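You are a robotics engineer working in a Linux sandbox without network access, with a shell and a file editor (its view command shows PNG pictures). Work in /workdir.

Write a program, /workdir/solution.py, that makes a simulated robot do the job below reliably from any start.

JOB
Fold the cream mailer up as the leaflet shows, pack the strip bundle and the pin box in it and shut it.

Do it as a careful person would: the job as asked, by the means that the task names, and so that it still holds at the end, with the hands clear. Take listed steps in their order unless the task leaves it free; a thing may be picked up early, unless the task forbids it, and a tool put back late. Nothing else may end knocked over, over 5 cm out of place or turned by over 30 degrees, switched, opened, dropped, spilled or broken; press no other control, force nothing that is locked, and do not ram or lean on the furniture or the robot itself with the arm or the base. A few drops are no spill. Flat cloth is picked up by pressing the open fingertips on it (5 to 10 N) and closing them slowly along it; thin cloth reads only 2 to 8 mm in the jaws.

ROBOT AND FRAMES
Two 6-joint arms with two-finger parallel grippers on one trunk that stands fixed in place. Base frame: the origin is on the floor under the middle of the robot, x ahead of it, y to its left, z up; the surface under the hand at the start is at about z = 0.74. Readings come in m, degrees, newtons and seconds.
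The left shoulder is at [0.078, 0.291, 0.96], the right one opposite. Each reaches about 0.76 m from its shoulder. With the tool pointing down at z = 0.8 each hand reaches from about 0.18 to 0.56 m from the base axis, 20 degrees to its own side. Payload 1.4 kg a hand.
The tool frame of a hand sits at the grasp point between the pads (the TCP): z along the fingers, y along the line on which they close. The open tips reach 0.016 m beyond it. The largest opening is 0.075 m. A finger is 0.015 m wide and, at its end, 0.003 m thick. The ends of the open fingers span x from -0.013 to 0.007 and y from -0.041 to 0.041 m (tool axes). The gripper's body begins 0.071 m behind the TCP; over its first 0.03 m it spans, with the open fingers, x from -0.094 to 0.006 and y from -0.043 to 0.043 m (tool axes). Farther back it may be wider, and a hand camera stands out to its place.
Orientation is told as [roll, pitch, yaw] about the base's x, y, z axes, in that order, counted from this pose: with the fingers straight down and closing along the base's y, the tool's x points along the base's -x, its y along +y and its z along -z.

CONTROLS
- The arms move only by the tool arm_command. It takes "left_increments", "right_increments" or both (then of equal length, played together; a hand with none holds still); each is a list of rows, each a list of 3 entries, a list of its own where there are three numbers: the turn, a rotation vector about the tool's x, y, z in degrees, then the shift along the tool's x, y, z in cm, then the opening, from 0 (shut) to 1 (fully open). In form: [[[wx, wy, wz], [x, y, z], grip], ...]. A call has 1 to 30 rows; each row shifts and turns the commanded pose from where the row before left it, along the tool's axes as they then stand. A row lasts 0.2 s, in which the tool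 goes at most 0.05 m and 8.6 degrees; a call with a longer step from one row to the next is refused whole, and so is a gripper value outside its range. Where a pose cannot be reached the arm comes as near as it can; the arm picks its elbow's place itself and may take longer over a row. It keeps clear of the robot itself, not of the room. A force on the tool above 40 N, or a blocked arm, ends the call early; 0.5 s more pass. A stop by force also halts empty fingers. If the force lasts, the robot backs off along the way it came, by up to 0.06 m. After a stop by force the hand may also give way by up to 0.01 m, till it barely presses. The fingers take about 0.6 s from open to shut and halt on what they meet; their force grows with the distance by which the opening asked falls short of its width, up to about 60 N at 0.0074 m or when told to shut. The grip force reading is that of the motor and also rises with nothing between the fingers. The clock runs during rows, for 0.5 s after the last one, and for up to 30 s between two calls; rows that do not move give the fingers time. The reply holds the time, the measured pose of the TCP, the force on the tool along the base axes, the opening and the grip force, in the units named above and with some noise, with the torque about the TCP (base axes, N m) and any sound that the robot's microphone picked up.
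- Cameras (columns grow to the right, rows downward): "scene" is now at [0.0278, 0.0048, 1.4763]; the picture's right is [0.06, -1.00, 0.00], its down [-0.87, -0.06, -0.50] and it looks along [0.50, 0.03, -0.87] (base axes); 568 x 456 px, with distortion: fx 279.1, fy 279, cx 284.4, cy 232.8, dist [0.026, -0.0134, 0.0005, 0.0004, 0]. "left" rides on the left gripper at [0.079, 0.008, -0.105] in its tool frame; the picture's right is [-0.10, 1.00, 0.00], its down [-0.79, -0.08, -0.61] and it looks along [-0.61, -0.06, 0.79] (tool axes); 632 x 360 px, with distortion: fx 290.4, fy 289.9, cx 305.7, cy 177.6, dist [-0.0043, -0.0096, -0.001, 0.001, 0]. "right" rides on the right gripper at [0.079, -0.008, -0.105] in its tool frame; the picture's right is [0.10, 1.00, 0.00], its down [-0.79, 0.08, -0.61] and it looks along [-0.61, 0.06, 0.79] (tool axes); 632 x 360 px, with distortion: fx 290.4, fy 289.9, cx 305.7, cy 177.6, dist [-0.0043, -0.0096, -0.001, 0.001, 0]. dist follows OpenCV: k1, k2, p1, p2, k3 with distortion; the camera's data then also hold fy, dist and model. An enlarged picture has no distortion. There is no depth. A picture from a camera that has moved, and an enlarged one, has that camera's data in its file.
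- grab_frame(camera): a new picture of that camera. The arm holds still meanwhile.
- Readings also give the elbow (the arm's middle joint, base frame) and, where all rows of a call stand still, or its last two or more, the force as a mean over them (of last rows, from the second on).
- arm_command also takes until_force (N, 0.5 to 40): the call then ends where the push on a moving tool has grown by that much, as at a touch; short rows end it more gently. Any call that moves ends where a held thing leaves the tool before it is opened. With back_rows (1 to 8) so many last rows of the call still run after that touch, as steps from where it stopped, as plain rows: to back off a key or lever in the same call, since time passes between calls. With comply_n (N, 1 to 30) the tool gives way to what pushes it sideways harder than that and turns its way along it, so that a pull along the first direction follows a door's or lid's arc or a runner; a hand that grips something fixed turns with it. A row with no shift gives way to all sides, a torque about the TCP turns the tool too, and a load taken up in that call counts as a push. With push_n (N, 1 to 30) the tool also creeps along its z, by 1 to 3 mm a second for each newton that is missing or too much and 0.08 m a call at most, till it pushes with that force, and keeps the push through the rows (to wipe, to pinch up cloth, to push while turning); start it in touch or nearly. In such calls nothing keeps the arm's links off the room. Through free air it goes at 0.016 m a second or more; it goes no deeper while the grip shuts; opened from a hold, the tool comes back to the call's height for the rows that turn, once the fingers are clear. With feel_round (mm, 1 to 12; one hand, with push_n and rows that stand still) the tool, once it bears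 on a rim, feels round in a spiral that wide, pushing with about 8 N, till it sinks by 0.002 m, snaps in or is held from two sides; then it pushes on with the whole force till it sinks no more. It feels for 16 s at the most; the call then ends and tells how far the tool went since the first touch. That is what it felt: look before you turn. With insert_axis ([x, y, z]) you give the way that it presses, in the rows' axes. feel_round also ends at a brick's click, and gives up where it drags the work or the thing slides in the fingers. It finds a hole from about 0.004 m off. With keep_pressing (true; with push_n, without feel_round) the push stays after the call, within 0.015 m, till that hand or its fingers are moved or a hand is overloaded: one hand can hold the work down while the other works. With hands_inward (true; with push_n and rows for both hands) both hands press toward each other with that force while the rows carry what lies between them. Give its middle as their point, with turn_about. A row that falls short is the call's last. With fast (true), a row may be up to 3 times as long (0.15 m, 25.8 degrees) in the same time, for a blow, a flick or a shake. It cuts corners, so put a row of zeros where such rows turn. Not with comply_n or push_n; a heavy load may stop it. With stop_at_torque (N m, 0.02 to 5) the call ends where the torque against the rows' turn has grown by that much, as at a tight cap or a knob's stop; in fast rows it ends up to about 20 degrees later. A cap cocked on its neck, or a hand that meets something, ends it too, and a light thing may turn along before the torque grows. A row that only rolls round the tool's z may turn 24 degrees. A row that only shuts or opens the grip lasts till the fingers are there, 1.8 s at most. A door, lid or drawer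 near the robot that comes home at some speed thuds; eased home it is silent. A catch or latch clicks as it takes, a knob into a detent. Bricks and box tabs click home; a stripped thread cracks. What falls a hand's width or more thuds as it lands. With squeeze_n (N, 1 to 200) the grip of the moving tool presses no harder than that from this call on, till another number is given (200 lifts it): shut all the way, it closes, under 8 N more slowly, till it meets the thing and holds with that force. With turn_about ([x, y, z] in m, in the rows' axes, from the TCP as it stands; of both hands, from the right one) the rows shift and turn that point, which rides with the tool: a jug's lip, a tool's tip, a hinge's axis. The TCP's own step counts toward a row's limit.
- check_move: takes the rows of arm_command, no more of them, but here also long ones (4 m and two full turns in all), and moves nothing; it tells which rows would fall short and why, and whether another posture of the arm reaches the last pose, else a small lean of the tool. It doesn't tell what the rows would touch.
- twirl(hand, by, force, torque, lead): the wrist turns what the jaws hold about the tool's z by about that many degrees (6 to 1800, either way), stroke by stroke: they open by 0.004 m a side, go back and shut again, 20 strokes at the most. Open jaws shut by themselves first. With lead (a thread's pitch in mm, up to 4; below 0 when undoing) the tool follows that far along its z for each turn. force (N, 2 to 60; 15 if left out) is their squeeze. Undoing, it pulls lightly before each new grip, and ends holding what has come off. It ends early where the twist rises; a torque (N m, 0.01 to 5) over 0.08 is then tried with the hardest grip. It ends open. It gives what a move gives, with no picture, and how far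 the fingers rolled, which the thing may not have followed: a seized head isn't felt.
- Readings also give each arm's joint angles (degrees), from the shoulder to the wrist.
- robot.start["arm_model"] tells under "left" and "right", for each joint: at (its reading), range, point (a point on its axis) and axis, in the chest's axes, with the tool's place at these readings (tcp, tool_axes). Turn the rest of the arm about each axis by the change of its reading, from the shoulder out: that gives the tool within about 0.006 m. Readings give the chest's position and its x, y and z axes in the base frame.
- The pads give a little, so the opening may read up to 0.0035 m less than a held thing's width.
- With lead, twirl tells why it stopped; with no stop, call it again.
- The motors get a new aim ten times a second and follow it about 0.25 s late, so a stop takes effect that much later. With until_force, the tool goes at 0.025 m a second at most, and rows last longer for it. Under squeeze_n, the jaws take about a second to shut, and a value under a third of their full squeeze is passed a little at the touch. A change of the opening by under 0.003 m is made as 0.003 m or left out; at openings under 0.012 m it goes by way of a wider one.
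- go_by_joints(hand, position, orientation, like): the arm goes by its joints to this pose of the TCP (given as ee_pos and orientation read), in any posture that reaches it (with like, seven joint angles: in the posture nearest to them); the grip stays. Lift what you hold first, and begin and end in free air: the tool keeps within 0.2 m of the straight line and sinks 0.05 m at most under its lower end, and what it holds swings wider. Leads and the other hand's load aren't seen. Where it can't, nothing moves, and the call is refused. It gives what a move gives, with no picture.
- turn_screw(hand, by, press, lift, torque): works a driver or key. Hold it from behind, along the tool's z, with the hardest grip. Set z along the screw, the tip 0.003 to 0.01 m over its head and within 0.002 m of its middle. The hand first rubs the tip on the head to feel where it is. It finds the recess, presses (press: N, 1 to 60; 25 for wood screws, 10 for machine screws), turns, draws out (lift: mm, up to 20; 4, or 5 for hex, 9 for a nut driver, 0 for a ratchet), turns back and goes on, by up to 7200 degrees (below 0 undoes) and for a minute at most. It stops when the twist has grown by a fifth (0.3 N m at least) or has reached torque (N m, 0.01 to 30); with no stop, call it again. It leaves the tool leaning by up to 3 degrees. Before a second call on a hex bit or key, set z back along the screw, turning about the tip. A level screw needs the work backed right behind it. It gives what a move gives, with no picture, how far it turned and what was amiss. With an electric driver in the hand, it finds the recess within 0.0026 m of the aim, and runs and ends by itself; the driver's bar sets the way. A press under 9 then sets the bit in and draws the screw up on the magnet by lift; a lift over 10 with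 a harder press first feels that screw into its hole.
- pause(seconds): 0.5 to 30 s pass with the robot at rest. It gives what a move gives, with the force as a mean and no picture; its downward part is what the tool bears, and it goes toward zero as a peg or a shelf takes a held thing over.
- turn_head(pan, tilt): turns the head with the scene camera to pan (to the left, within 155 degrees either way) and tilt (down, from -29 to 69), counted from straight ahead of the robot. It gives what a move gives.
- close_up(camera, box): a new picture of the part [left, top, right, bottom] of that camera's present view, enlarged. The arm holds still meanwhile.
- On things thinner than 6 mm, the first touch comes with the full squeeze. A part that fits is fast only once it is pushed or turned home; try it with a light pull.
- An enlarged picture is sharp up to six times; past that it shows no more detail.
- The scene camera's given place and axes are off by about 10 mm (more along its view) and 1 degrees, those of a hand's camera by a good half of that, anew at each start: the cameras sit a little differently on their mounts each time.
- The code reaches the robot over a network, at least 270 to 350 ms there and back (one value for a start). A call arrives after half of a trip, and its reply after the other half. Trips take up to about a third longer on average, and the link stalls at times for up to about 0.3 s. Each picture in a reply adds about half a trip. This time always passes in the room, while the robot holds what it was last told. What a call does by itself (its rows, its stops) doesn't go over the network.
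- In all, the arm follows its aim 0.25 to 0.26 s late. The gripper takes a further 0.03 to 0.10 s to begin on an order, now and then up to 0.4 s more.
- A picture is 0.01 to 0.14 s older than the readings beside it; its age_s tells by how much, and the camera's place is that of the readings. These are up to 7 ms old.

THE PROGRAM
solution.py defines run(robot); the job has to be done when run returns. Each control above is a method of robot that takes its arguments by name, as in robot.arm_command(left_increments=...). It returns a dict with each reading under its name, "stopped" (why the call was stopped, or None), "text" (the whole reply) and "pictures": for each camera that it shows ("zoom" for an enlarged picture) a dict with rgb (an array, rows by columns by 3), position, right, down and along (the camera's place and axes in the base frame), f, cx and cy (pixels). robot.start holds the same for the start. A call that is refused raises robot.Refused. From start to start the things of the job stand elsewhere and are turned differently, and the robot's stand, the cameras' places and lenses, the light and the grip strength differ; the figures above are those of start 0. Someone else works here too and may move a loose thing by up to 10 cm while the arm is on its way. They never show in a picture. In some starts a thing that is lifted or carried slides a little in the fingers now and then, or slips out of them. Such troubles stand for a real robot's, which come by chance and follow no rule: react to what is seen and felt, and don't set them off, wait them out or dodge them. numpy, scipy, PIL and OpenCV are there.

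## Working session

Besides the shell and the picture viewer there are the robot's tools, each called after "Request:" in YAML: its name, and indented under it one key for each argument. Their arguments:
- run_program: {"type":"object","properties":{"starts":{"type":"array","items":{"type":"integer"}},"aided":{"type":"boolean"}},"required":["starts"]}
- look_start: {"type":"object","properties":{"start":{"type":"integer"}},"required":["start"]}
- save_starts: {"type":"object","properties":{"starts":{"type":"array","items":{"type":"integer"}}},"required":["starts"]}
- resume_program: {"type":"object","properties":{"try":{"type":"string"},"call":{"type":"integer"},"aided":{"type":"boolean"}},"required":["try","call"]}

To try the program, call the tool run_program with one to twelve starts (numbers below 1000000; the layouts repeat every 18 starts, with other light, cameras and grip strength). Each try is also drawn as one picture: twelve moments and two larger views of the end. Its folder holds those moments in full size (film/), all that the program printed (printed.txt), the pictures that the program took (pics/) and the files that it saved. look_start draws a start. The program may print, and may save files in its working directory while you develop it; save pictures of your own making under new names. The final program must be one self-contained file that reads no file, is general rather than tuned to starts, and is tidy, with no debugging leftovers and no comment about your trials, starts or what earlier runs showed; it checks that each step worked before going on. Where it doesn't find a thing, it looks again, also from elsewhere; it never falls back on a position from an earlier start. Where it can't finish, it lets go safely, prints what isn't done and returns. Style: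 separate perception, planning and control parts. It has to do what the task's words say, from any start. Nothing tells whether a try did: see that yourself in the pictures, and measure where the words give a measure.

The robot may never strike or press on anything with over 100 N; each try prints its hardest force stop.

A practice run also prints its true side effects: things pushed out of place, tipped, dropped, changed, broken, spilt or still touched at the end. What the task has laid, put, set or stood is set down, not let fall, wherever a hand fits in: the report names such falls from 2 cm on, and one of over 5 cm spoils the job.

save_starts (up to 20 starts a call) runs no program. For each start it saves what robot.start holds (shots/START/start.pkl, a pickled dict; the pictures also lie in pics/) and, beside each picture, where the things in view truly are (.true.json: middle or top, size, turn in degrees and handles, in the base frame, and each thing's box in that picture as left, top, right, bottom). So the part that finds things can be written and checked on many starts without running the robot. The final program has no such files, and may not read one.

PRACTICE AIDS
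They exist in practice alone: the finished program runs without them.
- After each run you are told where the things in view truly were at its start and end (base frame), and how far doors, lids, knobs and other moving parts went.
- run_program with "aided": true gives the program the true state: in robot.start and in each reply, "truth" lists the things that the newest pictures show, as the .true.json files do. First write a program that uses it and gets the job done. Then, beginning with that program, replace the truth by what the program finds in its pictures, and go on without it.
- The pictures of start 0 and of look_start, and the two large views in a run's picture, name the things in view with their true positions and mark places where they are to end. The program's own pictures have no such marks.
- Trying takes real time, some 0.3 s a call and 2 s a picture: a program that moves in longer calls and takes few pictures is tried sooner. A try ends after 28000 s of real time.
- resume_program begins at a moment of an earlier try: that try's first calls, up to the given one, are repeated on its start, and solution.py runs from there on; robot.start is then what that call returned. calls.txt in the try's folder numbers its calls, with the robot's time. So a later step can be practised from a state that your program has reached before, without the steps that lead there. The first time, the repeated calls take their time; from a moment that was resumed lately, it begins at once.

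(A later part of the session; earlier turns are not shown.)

```bash
cd /workdir; ls; wc -l src/*.py dev/*.py; cat mk.sh
```

```text
__pycache__
ck.sh
dev
last.sh
lib.py
mk.sh
pics
runs
shots
solution.py
src
src_v7
src_v8
src_v9
start0
states
states_old
sub.py
tmp
tools.py
   156 src/a_geo.py
   138 src/b_model.py
   362 src/c_vision.py
   110 src/d_plan.py
   201 src/d_steps.py
   150 src/d_where.py
   239 src/e_arm.py
    92 src/f_eyes.py
   476 src/g_job.py
    89 dev/base.py
    23 dev/cal0.py
   144 dev/dev.py
    21 dev/e1.py
    17 dev/e10.py
    28 dev/e11.py
    14 dev/e12.py
    16 dev/e13.py
    10 dev/e14.py
    11 dev/e15.py
    25 dev/e16.py
    12 dev/e17.py
    13 dev/e18.py
    19 dev/e19.py
    29 dev/e2.py
    11 dev/e20.py
    13 dev/e21.py
    24 dev/e22.py
    12 dev/e23.py
    17 dev/e24.py
    18 dev/e25.py
     7 dev/e26.py
    13 dev/e27.py
     8 dev/e28.py
     8 dev/e3.py
    23 dev/e4.py
    30 dev/e5.py
    17 dev/e6.py
    28 dev/e7.py
    22 dev/e8.py
    24 dev/e9.py
   104 dev/model.py
     2 dev/s0.py
     2 dev/s1.py
   176 dev/vision.py
    11 dev/x1.py
  2965 total
#!/bin/bash
# mk.sh [experiment]: build solution.py (with dev helpers if an experiment is named)
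cd /workdir
if [ -n "$1" ]; then cat src/*.py dev/dev.py dev/$1.py > solution.py; else cat src/*.py > solution.py; fi
python3 -m py_compile solution.py && echo built
```

```bash
cd /workdir; cat src/a_geo.py src/b_model.py
```

```text
import functools
import itertools
import math
import re
from collections import namedtuple

import cv2
import numpy as np
from scipy import ndimage
from scipy.optimize import least_squares
from scipy.sparse.csgraph import shortest_path
from scipy.spatial import cKDTree
from scipy.spatial.distance import cdist
from scipy.spatial.transform import Rotation

MM = 0.001
X, Y, Z = np.eye(3)


class Trouble(Exception):
    """A step cannot be carried on as planned."""


# ================================================================ geometry

def mm(x, y, z=0.0):
    return np.array([x, y, z]) * MM


def unit(v):
    v = np.asarray(v, float)
    return v / np.linalg.norm(v)


def turn(axis, degrees):
    x, y, z = unit(axis)
    K = np.array([[0, -z, y], [z, 0, -x], [-y, x, 0]])
    a = np.radians(degrees)[..., None, None]
    return np.eye(3) + np.sin(a) * K + (1 - np.cos(a)) * (K @ K)


def turn_vector(R):
    return Rotation.from_matrix(R).as_rotvec()


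def angle_between(A, B):
    return math.degrees(np.linalg.norm(turn_vector(A[:3, :3].T @ B[:3, :3])))


def wrapped(degrees):
    return (degrees + 180) % 360 - 180


def pose(R, p):
    T = np.zeros(np.shape(R)[:-2] + (4, 4))
    T[..., :3, :3], T[..., :3, 3], T[..., 3, 3] = R, p, 1
    return T


def inverse(T):
    return pose(T[:3, :3].T, -T[:3, :3].T @ T[:3, 3])


def carried(T, points):
    """Points taken along by a pose, or by each of an array of poses."""
    return np.asarray(points, float) @ np.swapaxes(T[..., :3, :3], -1, -2) + (T[:3, 3] if T.ndim == 2 else T[..., None, :3, 3])


def shifted(T, by):
    return pose(T[:3, :3], T[:3, 3] + by)


def swung(axis, degrees, about):
    R = turn(axis, degrees)
    return pose(R, about - R @ about)


def between(A, B, share):
    R = A[:3, :3] @ Rotation.from_rotvec(share * turn_vector(A[:3, :3].T @ B[:3, :3])).as_matrix()
    return pose(R, A[:3, 3] + share * (B[:3, 3] - A[:3, 3]))


def twist(d, about):
    """The motion made of a small turn d[:3] about a point and a shift d[3:]."""
    R = Rotation.from_rotvec(d[:3]).as_matrix()
    return pose(R, about - R @ about + d[3:])


def untwist(A, B, about):
    """The turn about a point and the shift that take pose B to pose A."""
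    D = A @ inverse(B)
    return np.r_[turn_vector(D[:3, :3]), carried(D, about) - about]


def spread(degrees, millimetres):
    """Standard deviations of a pose: three turns, three shifts."""
    return np.r_[np.radians(np.broadcast_to(degrees, 3)), MM * np.broadcast_to(millimetres, 3)]


def heading(v):
    return math.degrees(math.atan2(v[1], v[0]))


def level(degrees):
    return turn(Z, degrees)[:, 0]


def in_polygon(xy, loop):
    a, b = loop[None], np.roll(loop, -1, 0)[None]
    x, y = xy[:, :1], xy[:, 1:2]
    spans = (a[..., 1] > y) != (b[..., 1] > y)
    cross = a[..., 0] + (y - a[..., 1]) * (b[..., 0] - a[..., 0]) / (b[..., 1] - a[..., 1] + 1e-12)
    return np.sum(spans & (x < cross), 1) % 2 == 1


def along_sides(loop, step):
    return np.vstack([np.linspace(a, b, math.ceil(np.linalg.norm(b - a) / step), endpoint=False) for a, b in zip(loop, np.roll(loop, -1, 0))])


def fill(loop, step):
    """Points all over a polygon and along its sides."""
    grid = lattice(*[np.arange(a + step / 2, b, step) for a, b in zip(loop.min(0), loop.max(0))]).reshape(-1, 2)
    return np.vstack([grid[in_polygon(grid, loop)], along_sides(loop, step)])


def lattice(*axes):
    return np.stack(np.meshgrid(*axes, indexing='ij'), -1)


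def block(x, y, z):
    return lattice(x, y, z).reshape(-1, 3) * MM


def standing_at(x, y, yaw, z):
    return pose(turn(Z, yaw), np.stack(np.broadcast_arrays(x, y, z), -1))


def spot_of(T):
    """x, y and yaw of a pose."""
    return np.r_[T[:2, 3], heading(T[:3, 0])]


def apart(A, B):
    """How far two poses are from each other, with a turn counted at 0.15 m from the middle."""
    return np.linalg.norm(A[:3, 3] - B[:3, 3]) + 0.15 * math.radians(angle_between(A, B))


def least(cost, start, scale, rounds=10, count=400):
    """Where a cost, given for many trials at once, is least: a random search that narrows down."""
    rng, best = np.random.default_rng(0), np.array(start, float)
    for k in range(rounds):
        trials = np.vstack([best, best + rng.normal(size=(count, len(best))) * scale * 0.73 ** k])
        best = trials[np.argmin(cost(trials))]
    return best


# ================================================================ the mailer
TABLE = 0.74
HALF = 0.0015   # half the board's thickness


def _arc(cx, cy, rx, ry, a0, a1, n):
    return [(cx + rx * math.cos(a), cy + ry * math.sin(a)) for a in np.radians(np.linspace(a0, a1, n))]


def _mirror(pts):
    return [(-x, y) for x, y in pts]


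def _panels():
    """name -> (parent, hinge point, hinge axis, outline in mm, indices of outline edges that are creases)."""
    notch = _arc(0, -115, 11, 11, 180, 0, 7)
    tuck = [(77.4, 225.3)] + _arc(53.4, 253.9, 24, 24, 0, 90, 5)
    out = {
        'floor': (None, (0, 0), (1, 0), [(-93.3, -56.5), (93.3, -56.5), (93.3, 56.5), (-93.3, 56.5)], (0, 1, 2, 3)),
        'front': ('floor', (0, -56.5), (-1, 0), [(-90, -56.5), (-90, -115)] + notch + [(90, -115), (90, -56.5)], (-1,)),
        'back': ('floor', (0, 56.5), (1, 0), [(90, 56.5), (90, 115.6), (-90, 115.6), (-90, 56.5)], (1, -1)),
        'lid': ('back', (0, 115.6), (1, 0), [(82, 115.6), (82, 225.3), (-82, 225.3), (-82, 115.6)], (0, 1, 2, 3)),
        'tuck': ('lid', (0, 225.3), (1, 0), tuck + _mirror(tuck)[::-1], (-1,)),
    }
    ear = [(89.8, 59.6), (138.2, 59.6), (142, 63.2), (142, 97.6), (117, 111.4), (89.8, 113.4)]
    side = {
        'ear_f': ('front', 89.8, [(x, -y) for x, y in ear], (-1,)),
        'ear_b': ('back', 89.8, ear, (-1,)),
        'outer': ('floor', 93.3, [(93.3, -58), (152.2, -58), (152.2, 58), (93.3, 58)], (1, 3)),
        'top': ('outer', 152.2, [(152.2, -53.8), (158.8, -53.5), (158.8, 53.5), (152.2, 53.8)], (1, 3)),
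        'inner': ('top', 158.8, [(158.8, -53.5), (215.7, -50.8), (215.7, 50.8), (158.8, 53.5)], (-1,)),
        'wing': ('lid', 82, [(82, 117.6), (90, 119.4), (99.5, 123.8), (109.5, 132.4), (120, 144.7), (131.8, 165),
                             (131.8, 201), (82, 218.7)], (-1,)),
    }
    for s, tag in ((1, '+'), (-1, '-')):
        for name, (parent, x, pts, creases) in side.items():
            parent += tag if parent in side else ''
            out[name + tag] = (parent, (s * x, 0), (0, -s), pts if s > 0 else _mirror(pts), creases)
    return out


PANELS = _panels()
NAMES = list(PANELS)
FOLDS = NAMES[1:]
ROLLED = {'ear_f': 90, 'ear_b': 90, 'outer': 90, 'top': 81, 'inner': 99}     # the creases of a finished side wall
LOCKED = {'front': 88, 'back': 88}                                           # the walls that it holds by their ears


def sided(name, side):
    return name + '+-'[side < 0]


def spans(*names):
    """All the angles that some creases can have."""
    ends = {'front': (0, 95), 'back': (0, 100), 'lid': (-15, 95), 'tuck': (0, 120), 'ear_f': (-30, 130), 'ear_b': (-30, 130), 'outer': (0, 90), 'wing': (0, 115)}
    return {name: ends[name.rstrip('+-')] for name in names}


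class Shape:
    """The panels in metres, with points along their cut edges and their creases that the pictures are matched to."""

    def __init__(self):
        self.outline, self.hinge, self.sheet, self.slab, below, marks = {}, {}, {}, {}, {}, []
        for k, (name, (parent, at, axis, outline, creases)) in enumerate(PANELS.items()):
            loop = self.outline[name] = np.array(outline, float) * MM
            self.hinge[name] = (mm(*at), np.r_[axis, 0.0])
            self.sheet[name] = fill(loop, 0.008) @ np.eye(3)[:2]
            rim = along_sides(loop, 0.02) @ np.eye(3)[:2]
            self.slab[name] = np.r_[rim + HALF * Z, rim - HALF * Z]
            below[name] = below[parent] + [name] if parent else []
            after = np.roll(loop, -1, 0)
            sense = np.sign(np.sum(loop[:, 0] * after[:, 1] - loop[:, 1] * after[:, 0]))
            for i, (a, b) in enumerate(zip(loop, after)):
                count = max(1, round(np.linalg.norm(b - a) / 0.006))
                crease = i in np.mod(creases, len(loop))
                if not crease or (parent and i == len(loop) - 1):
                    outward = sense * unit([b[1] - a[1], a[0] - b[0], 0])
                    marks += [(np.r_[a + (j + 0.5) / count * (b - a), 0], outward, k, crease) for j in range(count)]
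        self.points, self.normals, self.owners, self.creases = map(np.array, zip(*marks))
        self.moved_by = np.array([[fold in below[name] for fold in FOLDS] for name in NAMES])


SHAPE = Shape()


class Mailer:
    """Where the mailer's floor lies (T) and how far each crease is folded (degrees)."""

    def __init__(self, T, angles=None):
        self.T = T.copy()
        self.angles = {name: 0.0 for name in FOLDS}
        self.angles.update(angles or {})

    def with_angles(self, changes):
        return Mailer(self.T, {**self.angles, **changes})

    def loose(self):
        """The creases that no finished side wall holds."""
        held = [sided(name, side) for side in (1, -1) if self.angles[sided('inner', side)] == ROLLED['inner'] for name in ROLLED]
        return [name for name in FOLDS if name not in held and not (held and name in LOCKED)]

    def frames(self):
        out = {'floor': self.T}
        for name in FOLDS:
            at, axis = SHAPE.hinge[name]
            R = turn(axis, self.angles[name])
            out[name] = out[PANELS[name][0]] @ pose(R, at - R @ at)
        return out

    def at(self, x, y, z=0.0, panel='floor'):
        """The place of a point given in mm on the flat blank, carried along by a panel."""
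        T = self.T if panel == 'floor' else self.frames()[panel]
        return carried(T, mm(x, y, z))

    def slabs(self):
        return [carried(T, SHAPE.slab[name]) for name, T in self.frames().items()]

    def cloud(self):
        return np.vstack([carried(T, SHAPE.sheet[name]) for name, T in self.frames().items()])


# The things to pack: length, width and height (mm).
ITEMS = {'strip bundle': (115, 38, 17), 'pin box': (75, 45, 17)}
ON_TRAY, ON_TABLE = TABLE + 0.016, TABLE + 0.0085    # the height of their middles


def lies_packed(mailer, name, T):
    """Whether an item lies on the mailer's floor and leaves room for the wings and the tuck flap."""
    length, width, _ = np.array(ITEMS[name]) / 2
    x, y, _ = carried(inverse(mailer.T) @ T, block((-length, length), (-width, width), (0,))).T / MM
    return np.abs(x).max() < 80 and y.min() > -53 and y.max() < 64


def springs_back_to(degrees):
    """The angle at which a crease comes to rest after it was held folded so far for a few seconds."""
    return max(0.0, 0.62 * degrees - 8)
```

```bash
cd /workdir; cat src/c_vision.py
```

```text
# ================================================================ perception

def paint(image, uv, value):
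    """Fills the hull of some places in an image."""
    if len(uv) > 2:
        cv2.fillConvexPoly(image, cv2.convexHull(np.rint(uv * 8).astype(np.int32)), value, shift=3)


class View:
    """A picture, with its camera's lens and pose (x right, y down, z along)."""

    def __init__(self, picture):
        self.rgb = np.asarray(picture['rgb'])
        U, _, V = np.linalg.svd(np.c_[picture['right'], picture['down'], picture['along']])
        self.told = pose(U @ V, picture['position'])
        self.T = self.told.copy()
        self.f = np.array([picture['f'], picture.get('fy', picture['f'])], float)
        self.c = np.array([picture['cx'], picture['cy']], float)
        self.dist = np.array(picture.get('dist', np.zeros(5)), float)
        self.size = np.array(self.rgb.shape[1::-1])
        self.smooth = cv2.GaussianBlur(self.rgb.astype(np.float32), (0, 0), 0.7)
        logs = np.log(self.smooth + 25)
        self.light, self.tint, self.redness = logs[..., 0], logs[..., 0] - logs[..., 2], logs[..., 0] - logs[..., 1]
        self.warm = self.card = self.blue = None
        self.hidden = np.zeros(self.rgb.shape[:2], bool)
        self.spread = spread(1e-4, 1e-3)

    def local(self, points):
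        return (points - self.T[:3, 3]) @ self.T[:3, :3]

    def pixel(self, C):
        z = np.maximum(C[..., 2], 1e-3)
        x, y = np.clip(C[..., 0] / z, -1.6, 1.6), np.clip(C[..., 1] / z, -1.6, 1.6)
        k1, k2, p1, p2, k3 = self.dist
        r2 = x * x + y * y
        k = 1 + r2 * (k1 + r2 * (k2 + r2 * k3))
        xy = np.stack([x * k + 2 * p1 * x * y + p2 * (r2 + 2 * x * x),
                       y * k + p1 * (r2 + 2 * y * y) + 2 * p2 * x * y], -1)
        return xy * self.f + self.c

    def project(self, points):
        return self.pixel(self.local(points))

    def rays(self, uv):
        uv = np.asarray(uv, float)
        C = np.concatenate([(uv - self.c) / self.f, np.ones(uv.shape[:-1] + (1,))], -1)
        for _ in range(5):
            C[..., :2] += (uv - self.pixel(C)) / self.f
        return C @ self.T[:3, :3].T

    def on_plane(self, uv, z):
        d = self.rays(uv)
        return self.T[:3, 3] + d * ((z - self.T[2, 3]) / d[..., 2:])

    def sample(self, image, uv):
        return ndimage.map_coordinates(image, [uv[..., 1], uv[..., 0]], order=1, mode='nearest')

    def open_at(self, uv, margin=3):
        inside = np.all((uv > margin) & (uv < self.size - 1 - margin), -1)
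        ij = np.clip(np.rint(uv).astype(int), 0, self.size - 1)
        return inside & ~self.hidden[ij[..., 1], ij[..., 0]]

    def slope(self, points, normals):
        """How far each point moves along its image normal (pixels) for a shift of the point (m)."""
        C, n = self.local(points), normals * self.f
        return (np.c_[n, -np.sum(n * C[:, :2], 1) / C[:, 2]] / C[:, 2:]) @ self.T[:3, :3].T

    def cover(self, parts):
        """The pixels that some convex parts take up."""
        mask = np.zeros(self.hidden.shape, np.uint8)
        for part in parts:
            C = self.local(part)
            paint(mask, self.pixel(C[C[:, 2] > 0.004]), 1)
        return mask > 0

    def hide(self, parts):
        self.hidden |= ndimage.binary_dilation(self.cover(parts), iterations=3)

    def table_tint(self, parts=()):
        """The tint of the bare table in this camera's pictures."""
        uv = self.project(lattice(np.arange(0.28, 0.62, 0.005), np.arange(-0.3, 0.6, 0.005), [TABLE]).reshape(-1, 3))
        uv = uv[self.open_at(uv) & (self.sample(self.cover(parts).astype(float), uv) == 0)]
        if len(uv) < 50:
            raise Trouble('the table is not in view')
        return np.percentile(self.sample(self.tint, uv), 35)

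    def weigh(self, table_tint):
        """Tells card from table: it is warmer in colour, or so bright that it has lost its colour."""
        self.warm = self.tint - table_tint + 0.25 * np.clip((self.smooth[..., 0] - 232) / 23, 0, 1)
        self.card = np.clip((self.warm - 0.08) / 0.04, -1, 1)
        self.blue = (self.smooth[..., 2] + 25) * (1 - np.exp(self.tint - table_tint))
        return self

    def hide_balls(self, balls):
        mask, C = np.zeros(self.hidden.shape, np.uint8), self.local(balls[:, :3])
        for (u, v), centre, radius in zip(self.pixel(C), C, balls[:, 3]):
            if centre[2] > 0.4 * np.linalg.norm(centre):
                cv2.circle(mask, (round(u), round(v)), round(self.f[0] * (radius + 0.003) / centre[2]), 1, -1)
        self.hidden |= mask > 0


def find_edges(view, image, uv, normals, reach):
    """Along each normal, the offset in pixels of the best high-to-low step, and whether there is one."""
    s = np.arange(-reach - 1, reach + 1.01, 0.5)
    line = uv[:, None] + normals[:, None] * s[None, :, None]
    across = normals[:, None, ::-1] * [1, -1]
    value = sum(view.sample(image, line + k * across) for k in (-1.5, 0, 1.5)) / 3
    drop = value[:, :-4] - value[:, 4:]
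    s = s[2:-2]
    peak = (drop[:, 1:-1] >= drop[:, :-2]) & (drop[:, 1:-1] >= drop[:, 2:]) & view.open_at(line[:, 3:-3])
    score = np.where(peak, np.minimum(drop[:, 1:-1], 0.2) * np.exp(-0.5 * (s[1:-1] / reach) ** 2), 0)
    k = score.argmax(1) + 1
    i = np.arange(len(k))
    a, b, c = drop[i, k - 1], drop[i, k], drop[i, k + 1]
    fine = np.clip(0.5 * (a - c) / np.minimum(a - 2 * b + c, -1e-9), -0.5, 0.5)
    return s[k] + 0.5 * fine, score.max(1) > 0.03


def robust_step(J, errors, H0, pull, reach):
    """One step of a fit that discounts stray edges; gives the step and its information matrix."""
    step = np.zeros(len(H0))
    for scale in (reach, 0.5 * reach, 0.3 * reach, 0.3 * reach):
        w = 1 / (1 + ((errors - J @ step) / max(scale, 0.7)) ** 2) ** 2 / max(1.0, 0.4 * reach) ** 2
        H = H0 + J.T @ (J * w[:, None])
        step = np.linalg.solve(H, J.T @ (w * errors) - H0 @ pull)
    return step, H


# The outline of one finger as the hand's camera sees it: tool x, distance from the pad, tool z (mm).
FINGER_OUTLINE = np.array([(-45, 1.7, -29), (-7.2, 0, 16), (6, 0, 16), (6, 2.6, 16), (6.1, 7.3, -10.6), (6.6, 24.5, -52.9)])
TIP = np.array([0, 0, 0.016])


def fit_mount(view, mount, width):
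    """The camera's pose in the tool frame, from where the open fingers show. None if they do not."""
    cuts = [(i, (k + 0.5) / count) for i, count in enumerate((14, 4, 1, 10, 14)) for k in range(count)]
    along = np.array([FINGER_OUTLINE[i + 1] - FINGER_OUTLINE[i] for i, _ in cuts]) * MM
    points = np.array([FINGER_OUTLINE[i] * MM + s * d for (i, s), d in zip(cuts, along)]) + Y * width / 2
    points, along = np.r_[points, points * [1, -1, 1]], np.r_[along, along * [-1, 1, -1]]
    dark = -np.log(view.smooth.mean(2) + 60)
    H0 = np.diag(spread(0.5, 6) ** -2)
    view.T = mount.copy()
    for reach in (30, 25, 20, 14, 10, 6, 4, 3, 2, 2):
        uv = view.project(points)
        t = view.project(points + 0.01 * along) - uv
        normals = t[:, ::-1] * [1, -1] / np.linalg.norm(t, axis=1, keepdims=True)
        normals *= np.sign(normals[25, 0])
        offset, ok = find_edges(view, dark, uv, normals, reach)
        g = view.slope(points, normals)
        step, _ = robust_step(-np.c_[np.cross(points - TIP, g), g][ok], offset[ok], H0, untwist(view.T, mount, TIP), reach)
        view.T = twist(step, TIP) @ view.T
    return view.T.copy() if np.mean(ok & (np.abs(offset) < 1.2)) > 0.8 else None


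def hand_parts(width):
    """The gripper as convex parts (corner points in the tool frame)."""
    sections = [(16, -7.2, 0, 2.6), (-10.6, -29.5, 1, 7.3), (-38, -53, 2, 18.5), (-56, -94, 2.5, 25), (-64, -94, 2.5, 25)]
    rings = [block((back, 6.3), (inner, outer), (z,)) + Y * width / 2 for z, back, inner, outer in sections]
    finger = [np.r_[a, b] for a, b in zip(rings, rings[1:])]
    rack = max(48, width / 2 / MM + 25)
    return finger + [part * [1, -1, 1] for part in finger] + [
        block((-96, 8), (-rack, rack), (-62, -92)), block((-74, -14), (-30, 30), (-92, -190)),
        block((72, 98), (-14, 14), (-100, -130)), block((-14, 72), (-8, 8), (-116, -130))]


def unhidden(frames, eye, points, owners):
    """Which of some points on the mailer no other panel hides."""
    ok = np.ones(len(points), bool)
    for k, name in enumerate(NAMES):
        W = inverse(frames[name])
        e, q = carried(W, eye), carried(W, points)
        near = np.flatnonzero(ok & (owners != k) & (q[:, 2] * np.sign(e[2]) < 0.5 * HALF))
        s = (e[2] - HALF * np.sign(e[2])) / (e[2] - q[near, 2])
        ok[near[in_polygon(e[:2] + s[:, None] * (q[near, :2] - e[:2]), SHAPE.outline[name])]] = False
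    return ok


Edges = namedtuple('Edges', 'points uv normals owners offsets found cover')


def seek_edges(mailer, view, reach):
    """The mailer's edges as a view should show them, and how far off it does show them.

    Its outline is a step in colour; a cut edge that faces the camera is a dark stripe."""
    frames, eye = mailer.frames(), view.T[:3, 3]
    F = np.array([frames[name] for name in NAMES])[SHAPE.owners]
    P = np.einsum('nij,nj->ni', F[:, :3, :3], SHAPE.points) + F[:, :3, 3]
    out, face = np.einsum('nij,nj->ni', F[:, :3, :3], SHAPE.normals), F[:, :3, 2]
    dot = lambda a, b: np.sum(a * b, 1, keepdims=True)
    lift = HALF * face * np.sign(dot(face, eye - P))
    across = np.cross(np.cross(face, out), P - eye)
    across /= np.linalg.norm(across, axis=1, keepdims=True) + 1e-9
    across *= np.sign(dot(across, np.where(dot(out, eye - P) > 0, -lift, out)))
    uv = view.project(P)
    along = view.project(P + MM * np.cross(face, out)) - uv
    n = along[:, ::-1] * [1, -1] / (np.linalg.norm(along, axis=1, keepdims=True) + 1e-9)
    n *= np.sign(dot(n, view.project(P + MM * across) - uv))
    stripe = dot(n, view.project(P - lift) - view.project(P + lift))
    crease, cover = SHAPE.creases, view.cover(mailer.slabs())
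    covered = lambda points, normals: view.sample(cover.astype(np.float32), view.project(points) + 3 * normals) > 0.3
    rim = P + np.where(crease[:, None], HALF * across, -lift * np.sign(stripe))
    dark = ~crease & (stripe[:, 0] > 0.8)
    dark[dark] = unhidden(frames, eye, (P + MM * out)[dark], SHAPE.owners[dark])
    kinds = [(view.warm, rim, n, ~covered(rim, n)), (view.warm, P - HALF * across, -n, crease & ~covered(P - HALF * across, -n)),
             (view.light, P + lift, n, dark), (view.light, rim, -n, dark & covered(rim, n))]
    columns = []
    for image, points, normals, wanted in kinds:
        uv = view.project(points)
        use = wanted & view.open_at(uv) & (view.local(points)[:, 2] > 0.03)
        columns.append((points[use], uv[use], normals[use], SHAPE.owners[use], *find_edges(view, image, uv[use], normals[use], reach)))
    return Edges(*map(np.concatenate, zip(*columns)), cover)


def fit_mailer(start, views, box_spread, angle_spread, reaches=(10, 6, 4, 3, 2, 2)):
    """Moves the mailer, its creases and the cameras till the cut edges lie on those in the pictures."""
    m = Mailer(start.T, start.angles)
    nf = len(FOLDS)
    size = 6 + nf + 6 * len(views)
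    sd = np.concatenate([box_spread, np.radians([angle_spread.get(name, 0.01) for name in FOLDS])] + [v.spread for v in views])
    first = [v.T.copy() for v in views]
    for reach in reaches:
        frames = m.frames()
        pull = np.concatenate([untwist(m.T, start.T, m.T[:3, 3]), np.radians([m.angles[k] - start.angles[k] for k in FOLDS])]
                              + [untwist(v.T, T, v.T[:3, 3]) for v, T in zip(views, first)])
        rows, errors, m.support = [], [], []
        for i, v in enumerate(views):
            P, _, n, owner, offset, ok, _ = seek_edges(m, v, reach)
            m.support.append((int(np.sum(ok & (np.abs(offset) < 1.5))), len(ok)))
            P, n, owner = P[ok], n[ok], owner[ok]
            g = v.slope(P, n)
            J = np.zeros((len(P), size))
            J[:, :6] = np.c_[np.cross(P - m.T[:3, 3], g), g]
            for j, name in enumerate(FOLDS):
                T, (at, axis) = frames[name], SHAPE.hinge[name]
                J[:, 6 + j] = SHAPE.moved_by[owner, j] * (np.cross(P - carried(T, at), g) @ (T[:3, :3] @ axis))
            J[:, 6 + nf + 6 * i:12 + nf + 6 * i] = -np.c_[np.cross(P - v.T[:3, 3], g), g]
            rows.append(J)
            errors.append(offset[ok])
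        step, H = robust_step(np.vstack(rows), np.concatenate(errors), np.diag(sd ** -2), pull, reach)
        m.T = twist(step[:6], m.T[:3, 3]) @ m.T
        for j, name in enumerate(FOLDS):
            m.angles[name] += math.degrees(step[6 + j])
        for i, v in enumerate(views):
            v.T = twist(step[6 + nf + 6 * i:12 + nf + 6 * i], v.T[:3, 3]) @ v.T
    m.cov = np.linalg.inv(H)
    return m


def agreement(mailer, views):
    """How well the pictures bear a state of the mailer out: edges found, less those missed, and card where card should be."""
    total = 0
    for view in views:
        edges = seek_edges(mailer, view, 2.5)
        pixel = np.linalg.norm(view.T[:3, 3] - mailer.T[:3, 3]) / view.f[0]
        total += np.sum(2 * edges.found * np.exp(-0.5 * (edges.offsets / 1.5) ** 2) - 0.8)
        total += view.card[edges.cover & ~view.hidden].sum() * (pixel / 0.007) ** 2
    return total


def search_folds(mailer, views, ranges):
    """Tries each doubtful crease over its range of angles, and keeps those that suit the pictures best.

    A side flap is tried straight and bent, as it rests after it was rolled part of the way or all of it."""
    for name, (low, high) in ranges.items():
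        bends = [{'top' + name[-1]: top, 'inner' + name[-1]: inner} for top, inner in ((2, 2), (25, 25), (48, 62), (78, 101))]
        trials = [mailer.with_angles({name: angle, **bend}) for angle in np.arange(low, high + 1, 2.5) for bend in (bends if 'outer' in name else [{}])]
        mailer = max(trials, key=lambda trial: agreement(trial, views) - 0.05 * abs(trial.angles[name] - mailer.angles[name]))
    return mailer


def refit(mailer, views, ranges):
    """The mailer near where it is taken to be, with the creases that have a range of angles given, as the pictures show it."""
    box_spread, cameras, loose = spread((0.2, 0.2, 2), (5, 5, 1)), [view.T for view in views], dict.fromkeys(mailer.loose(), 1.5)
    ranges = {name: ends for name, ends in ranges.items() if name in loose}
    rough = fit_mailer(mailer, views, box_spread, {**loose, **{name: (high - low) / 2 for name, (low, high) in ranges.items()}})
    fine = fit_mailer(search_folds(rough, views, ranges), views, box_spread, loose, (4, 3, 2, 2))
    fine.angles.update({name: angle for name, angle in mailer.angles.items() if name not in loose})
    for view, T in zip(views[1:], cameras[1:]):
        view.T = T
    return fine


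def match_parts(view, score, parts, T, turns, reach, step):
    """Shifts and turns a thing, made of (convex part, weight), to where it covers the highest scores. Gives its pose and how well it fits."""
    eye, centre = view.T[:3, 3], T[:3, 3]
    shadow = lambda P: ((eye + (P - eye) * (centre[2] - eye[2]) / (P[:, 2:] - eye[2]) - centre) / step)[:, 1::-1]
    trials = [swung(Z, angle, centre) @ T for angle in turns]
    shadows = [[(shadow(carried(trial, part)), weight) for part, weight in parts] for trial in trials]
    n, m = math.ceil(max(np.abs(uv).max() for shapes in shadows for uv, _ in shapes)), math.ceil(reach / step)
    axis = np.arange(-n - m, n + m + 1) * step
    places = centre + lattice(axis, axis, [0])[:, :, 0]
    uv = view.project(places)
    seen = view.open_at(uv) & (view.local(places)[..., 2] > 0.02)
    field, results = (view.sample(score, uv) * seen).astype(np.float32), []
    for trial, shapes in zip(trials, shadows):
        template = np.zeros((2 * n + 1, 2 * n + 1), np.float32)
        for outline, weight in shapes:
            paint(template, outline + n, weight)
        _, top, _, (j, i) = cv2.minMaxLoc(cv2.matchTemplate(field, template, cv2.TM_CCORR))
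        results.append((top, shifted(trial, np.array([i - m, j - m, 0]) * step), top / np.abs(template).sum()))
    return max(results, key=lambda result: result[0])[1:]


def find_mailer(mailer, view, reach, turns):
    """The mailer, folded as it is taken to be, wherever within reach a view shows it best."""
    parts = [(slab, 1) for slab in Mailer(np.eye(4), mailer.angles).slabs()]
    T, _ = match_parts(view, view.card, parts, mailer.T, np.arange(-turns, turns, 3), reach, 0.004)
    return Mailer(T, mailer.angles)


def find_item(name, view, T, reach):
    """Where a thing to pack lies, within reach of a pose: the bundle has two red ends, the pin box is blue. None if it does not show."""
    length, width, height = np.array(ITEMS[name]) / 2
    slab = lambda a, b, margin=0: block((a - margin, b + margin), (-width - margin, width + margin), (-height, height))
    parts = [(slab(-length, length, 9), -0.6), (slab(-length, length), 1)]
    if name == 'strip bundle':
        score, parts = (view.redness - 0.4) / 0.15, parts + [(slab(-0.3 * length, 0.3 * length), 0)]
    else:
        score = (view.blue - 17) / 7
    score = np.clip(ndimage.grey_closing(score, 3), -1, 1)
    T, _ = match_parts(view, score, parts, T, np.arange(0, 180, 6), reach, 0.003)
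    T, fit = match_parts(view, score, parts, T, np.arange(-7, 7.1, 1), 0.012, 0.001)
    return T if fit > 0.45 else None


class Surroundings:
    """What else stands on the table, from a picture of it all: low things round the items, tall ones elsewhere, and the front edge."""
    LOW, TALL, STEP = TABLE + 0.028, TABLE + 0.3, 0.004

    def __init__(self, view, mailer, items):
        self.xs, self.ys = np.arange(0.1, 0.95, self.STEP), np.arange(-0.6, 0.8, self.STEP)
        places = lattice(self.xs, self.ys, [TABLE])[:, :, 0]
        uv, x = view.project(places), places[..., 0]
        on_mailer = ndimage.binary_dilation(view.cover(mailer.slabs()), iterations=4)
        seen = view.open_at(uv) & (view.sample(on_mailer.astype(float), uv) == 0)
        light, warm = view.sample(view.light, uv), view.sample(view.warm, uv)
        marks = seen & ((ndimage.gaussian_gradient_magnitude(light, 1) > 0.035) | (np.abs(warm) > 0.1))
        middle = seen & (np.abs(places[..., 1] - 0.1) < 0.38)
        barred = (np.sum(marks & middle, 1) > 0.7 * middle.sum(1)) & (self.xs < 0.35)
        self.front = self.xs[barred].max(initial=self.xs[0])
        self.marks = marks & (x > self.front + 0.01)
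        closed = ndimage.binary_fill_holes(ndimage.binary_closing(self.marks, iterations=4))
        solid = closed & ndimage.binary_dilation(ndimage.binary_opening(closed, np.ones((9, 9))), iterations=5)
        labels, _ = ndimage.label(solid)
        near_items = cdist(places.reshape(-1, 3), [T[:3, 3] for T in items]).min(1).reshape(x.shape) < 0.06
        low = solid & np.isin(labels, labels[near_items]) | near_items
        self.to_low, self.to_tall = self.distances(low), self.distances(solid & ~low & (x > 0.4))

    def distances(self, mask):
        """How far each cell is from a mask; below zero inside it."""
        return (ndimage.distance_transform_edt(~mask) - ndimage.distance_transform_edt(mask)) * self.STEP

    def cells(self, points):
        return tuple(np.clip(np.rint((points[..., k] - axis[0]) / self.STEP).astype(int), 0, len(axis) - 1) for k, axis in enumerate((self.xs, self.ys)))

    def clearance(self, points, low=True):
        """How far points are from these things, or from the tall ones alone."""
        cells, kinds = self.cells(points), [(self.to_tall, self.TALL)] + low * [(self.to_low, self.LOW)]
        gaps = [(far[cells], points[..., 2] - top) for far, top in kinds]
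        return np.min([np.where(above > 0, np.hypot(np.maximum(beside, 0), above), beside) for beside, above in gaps], 0)
```

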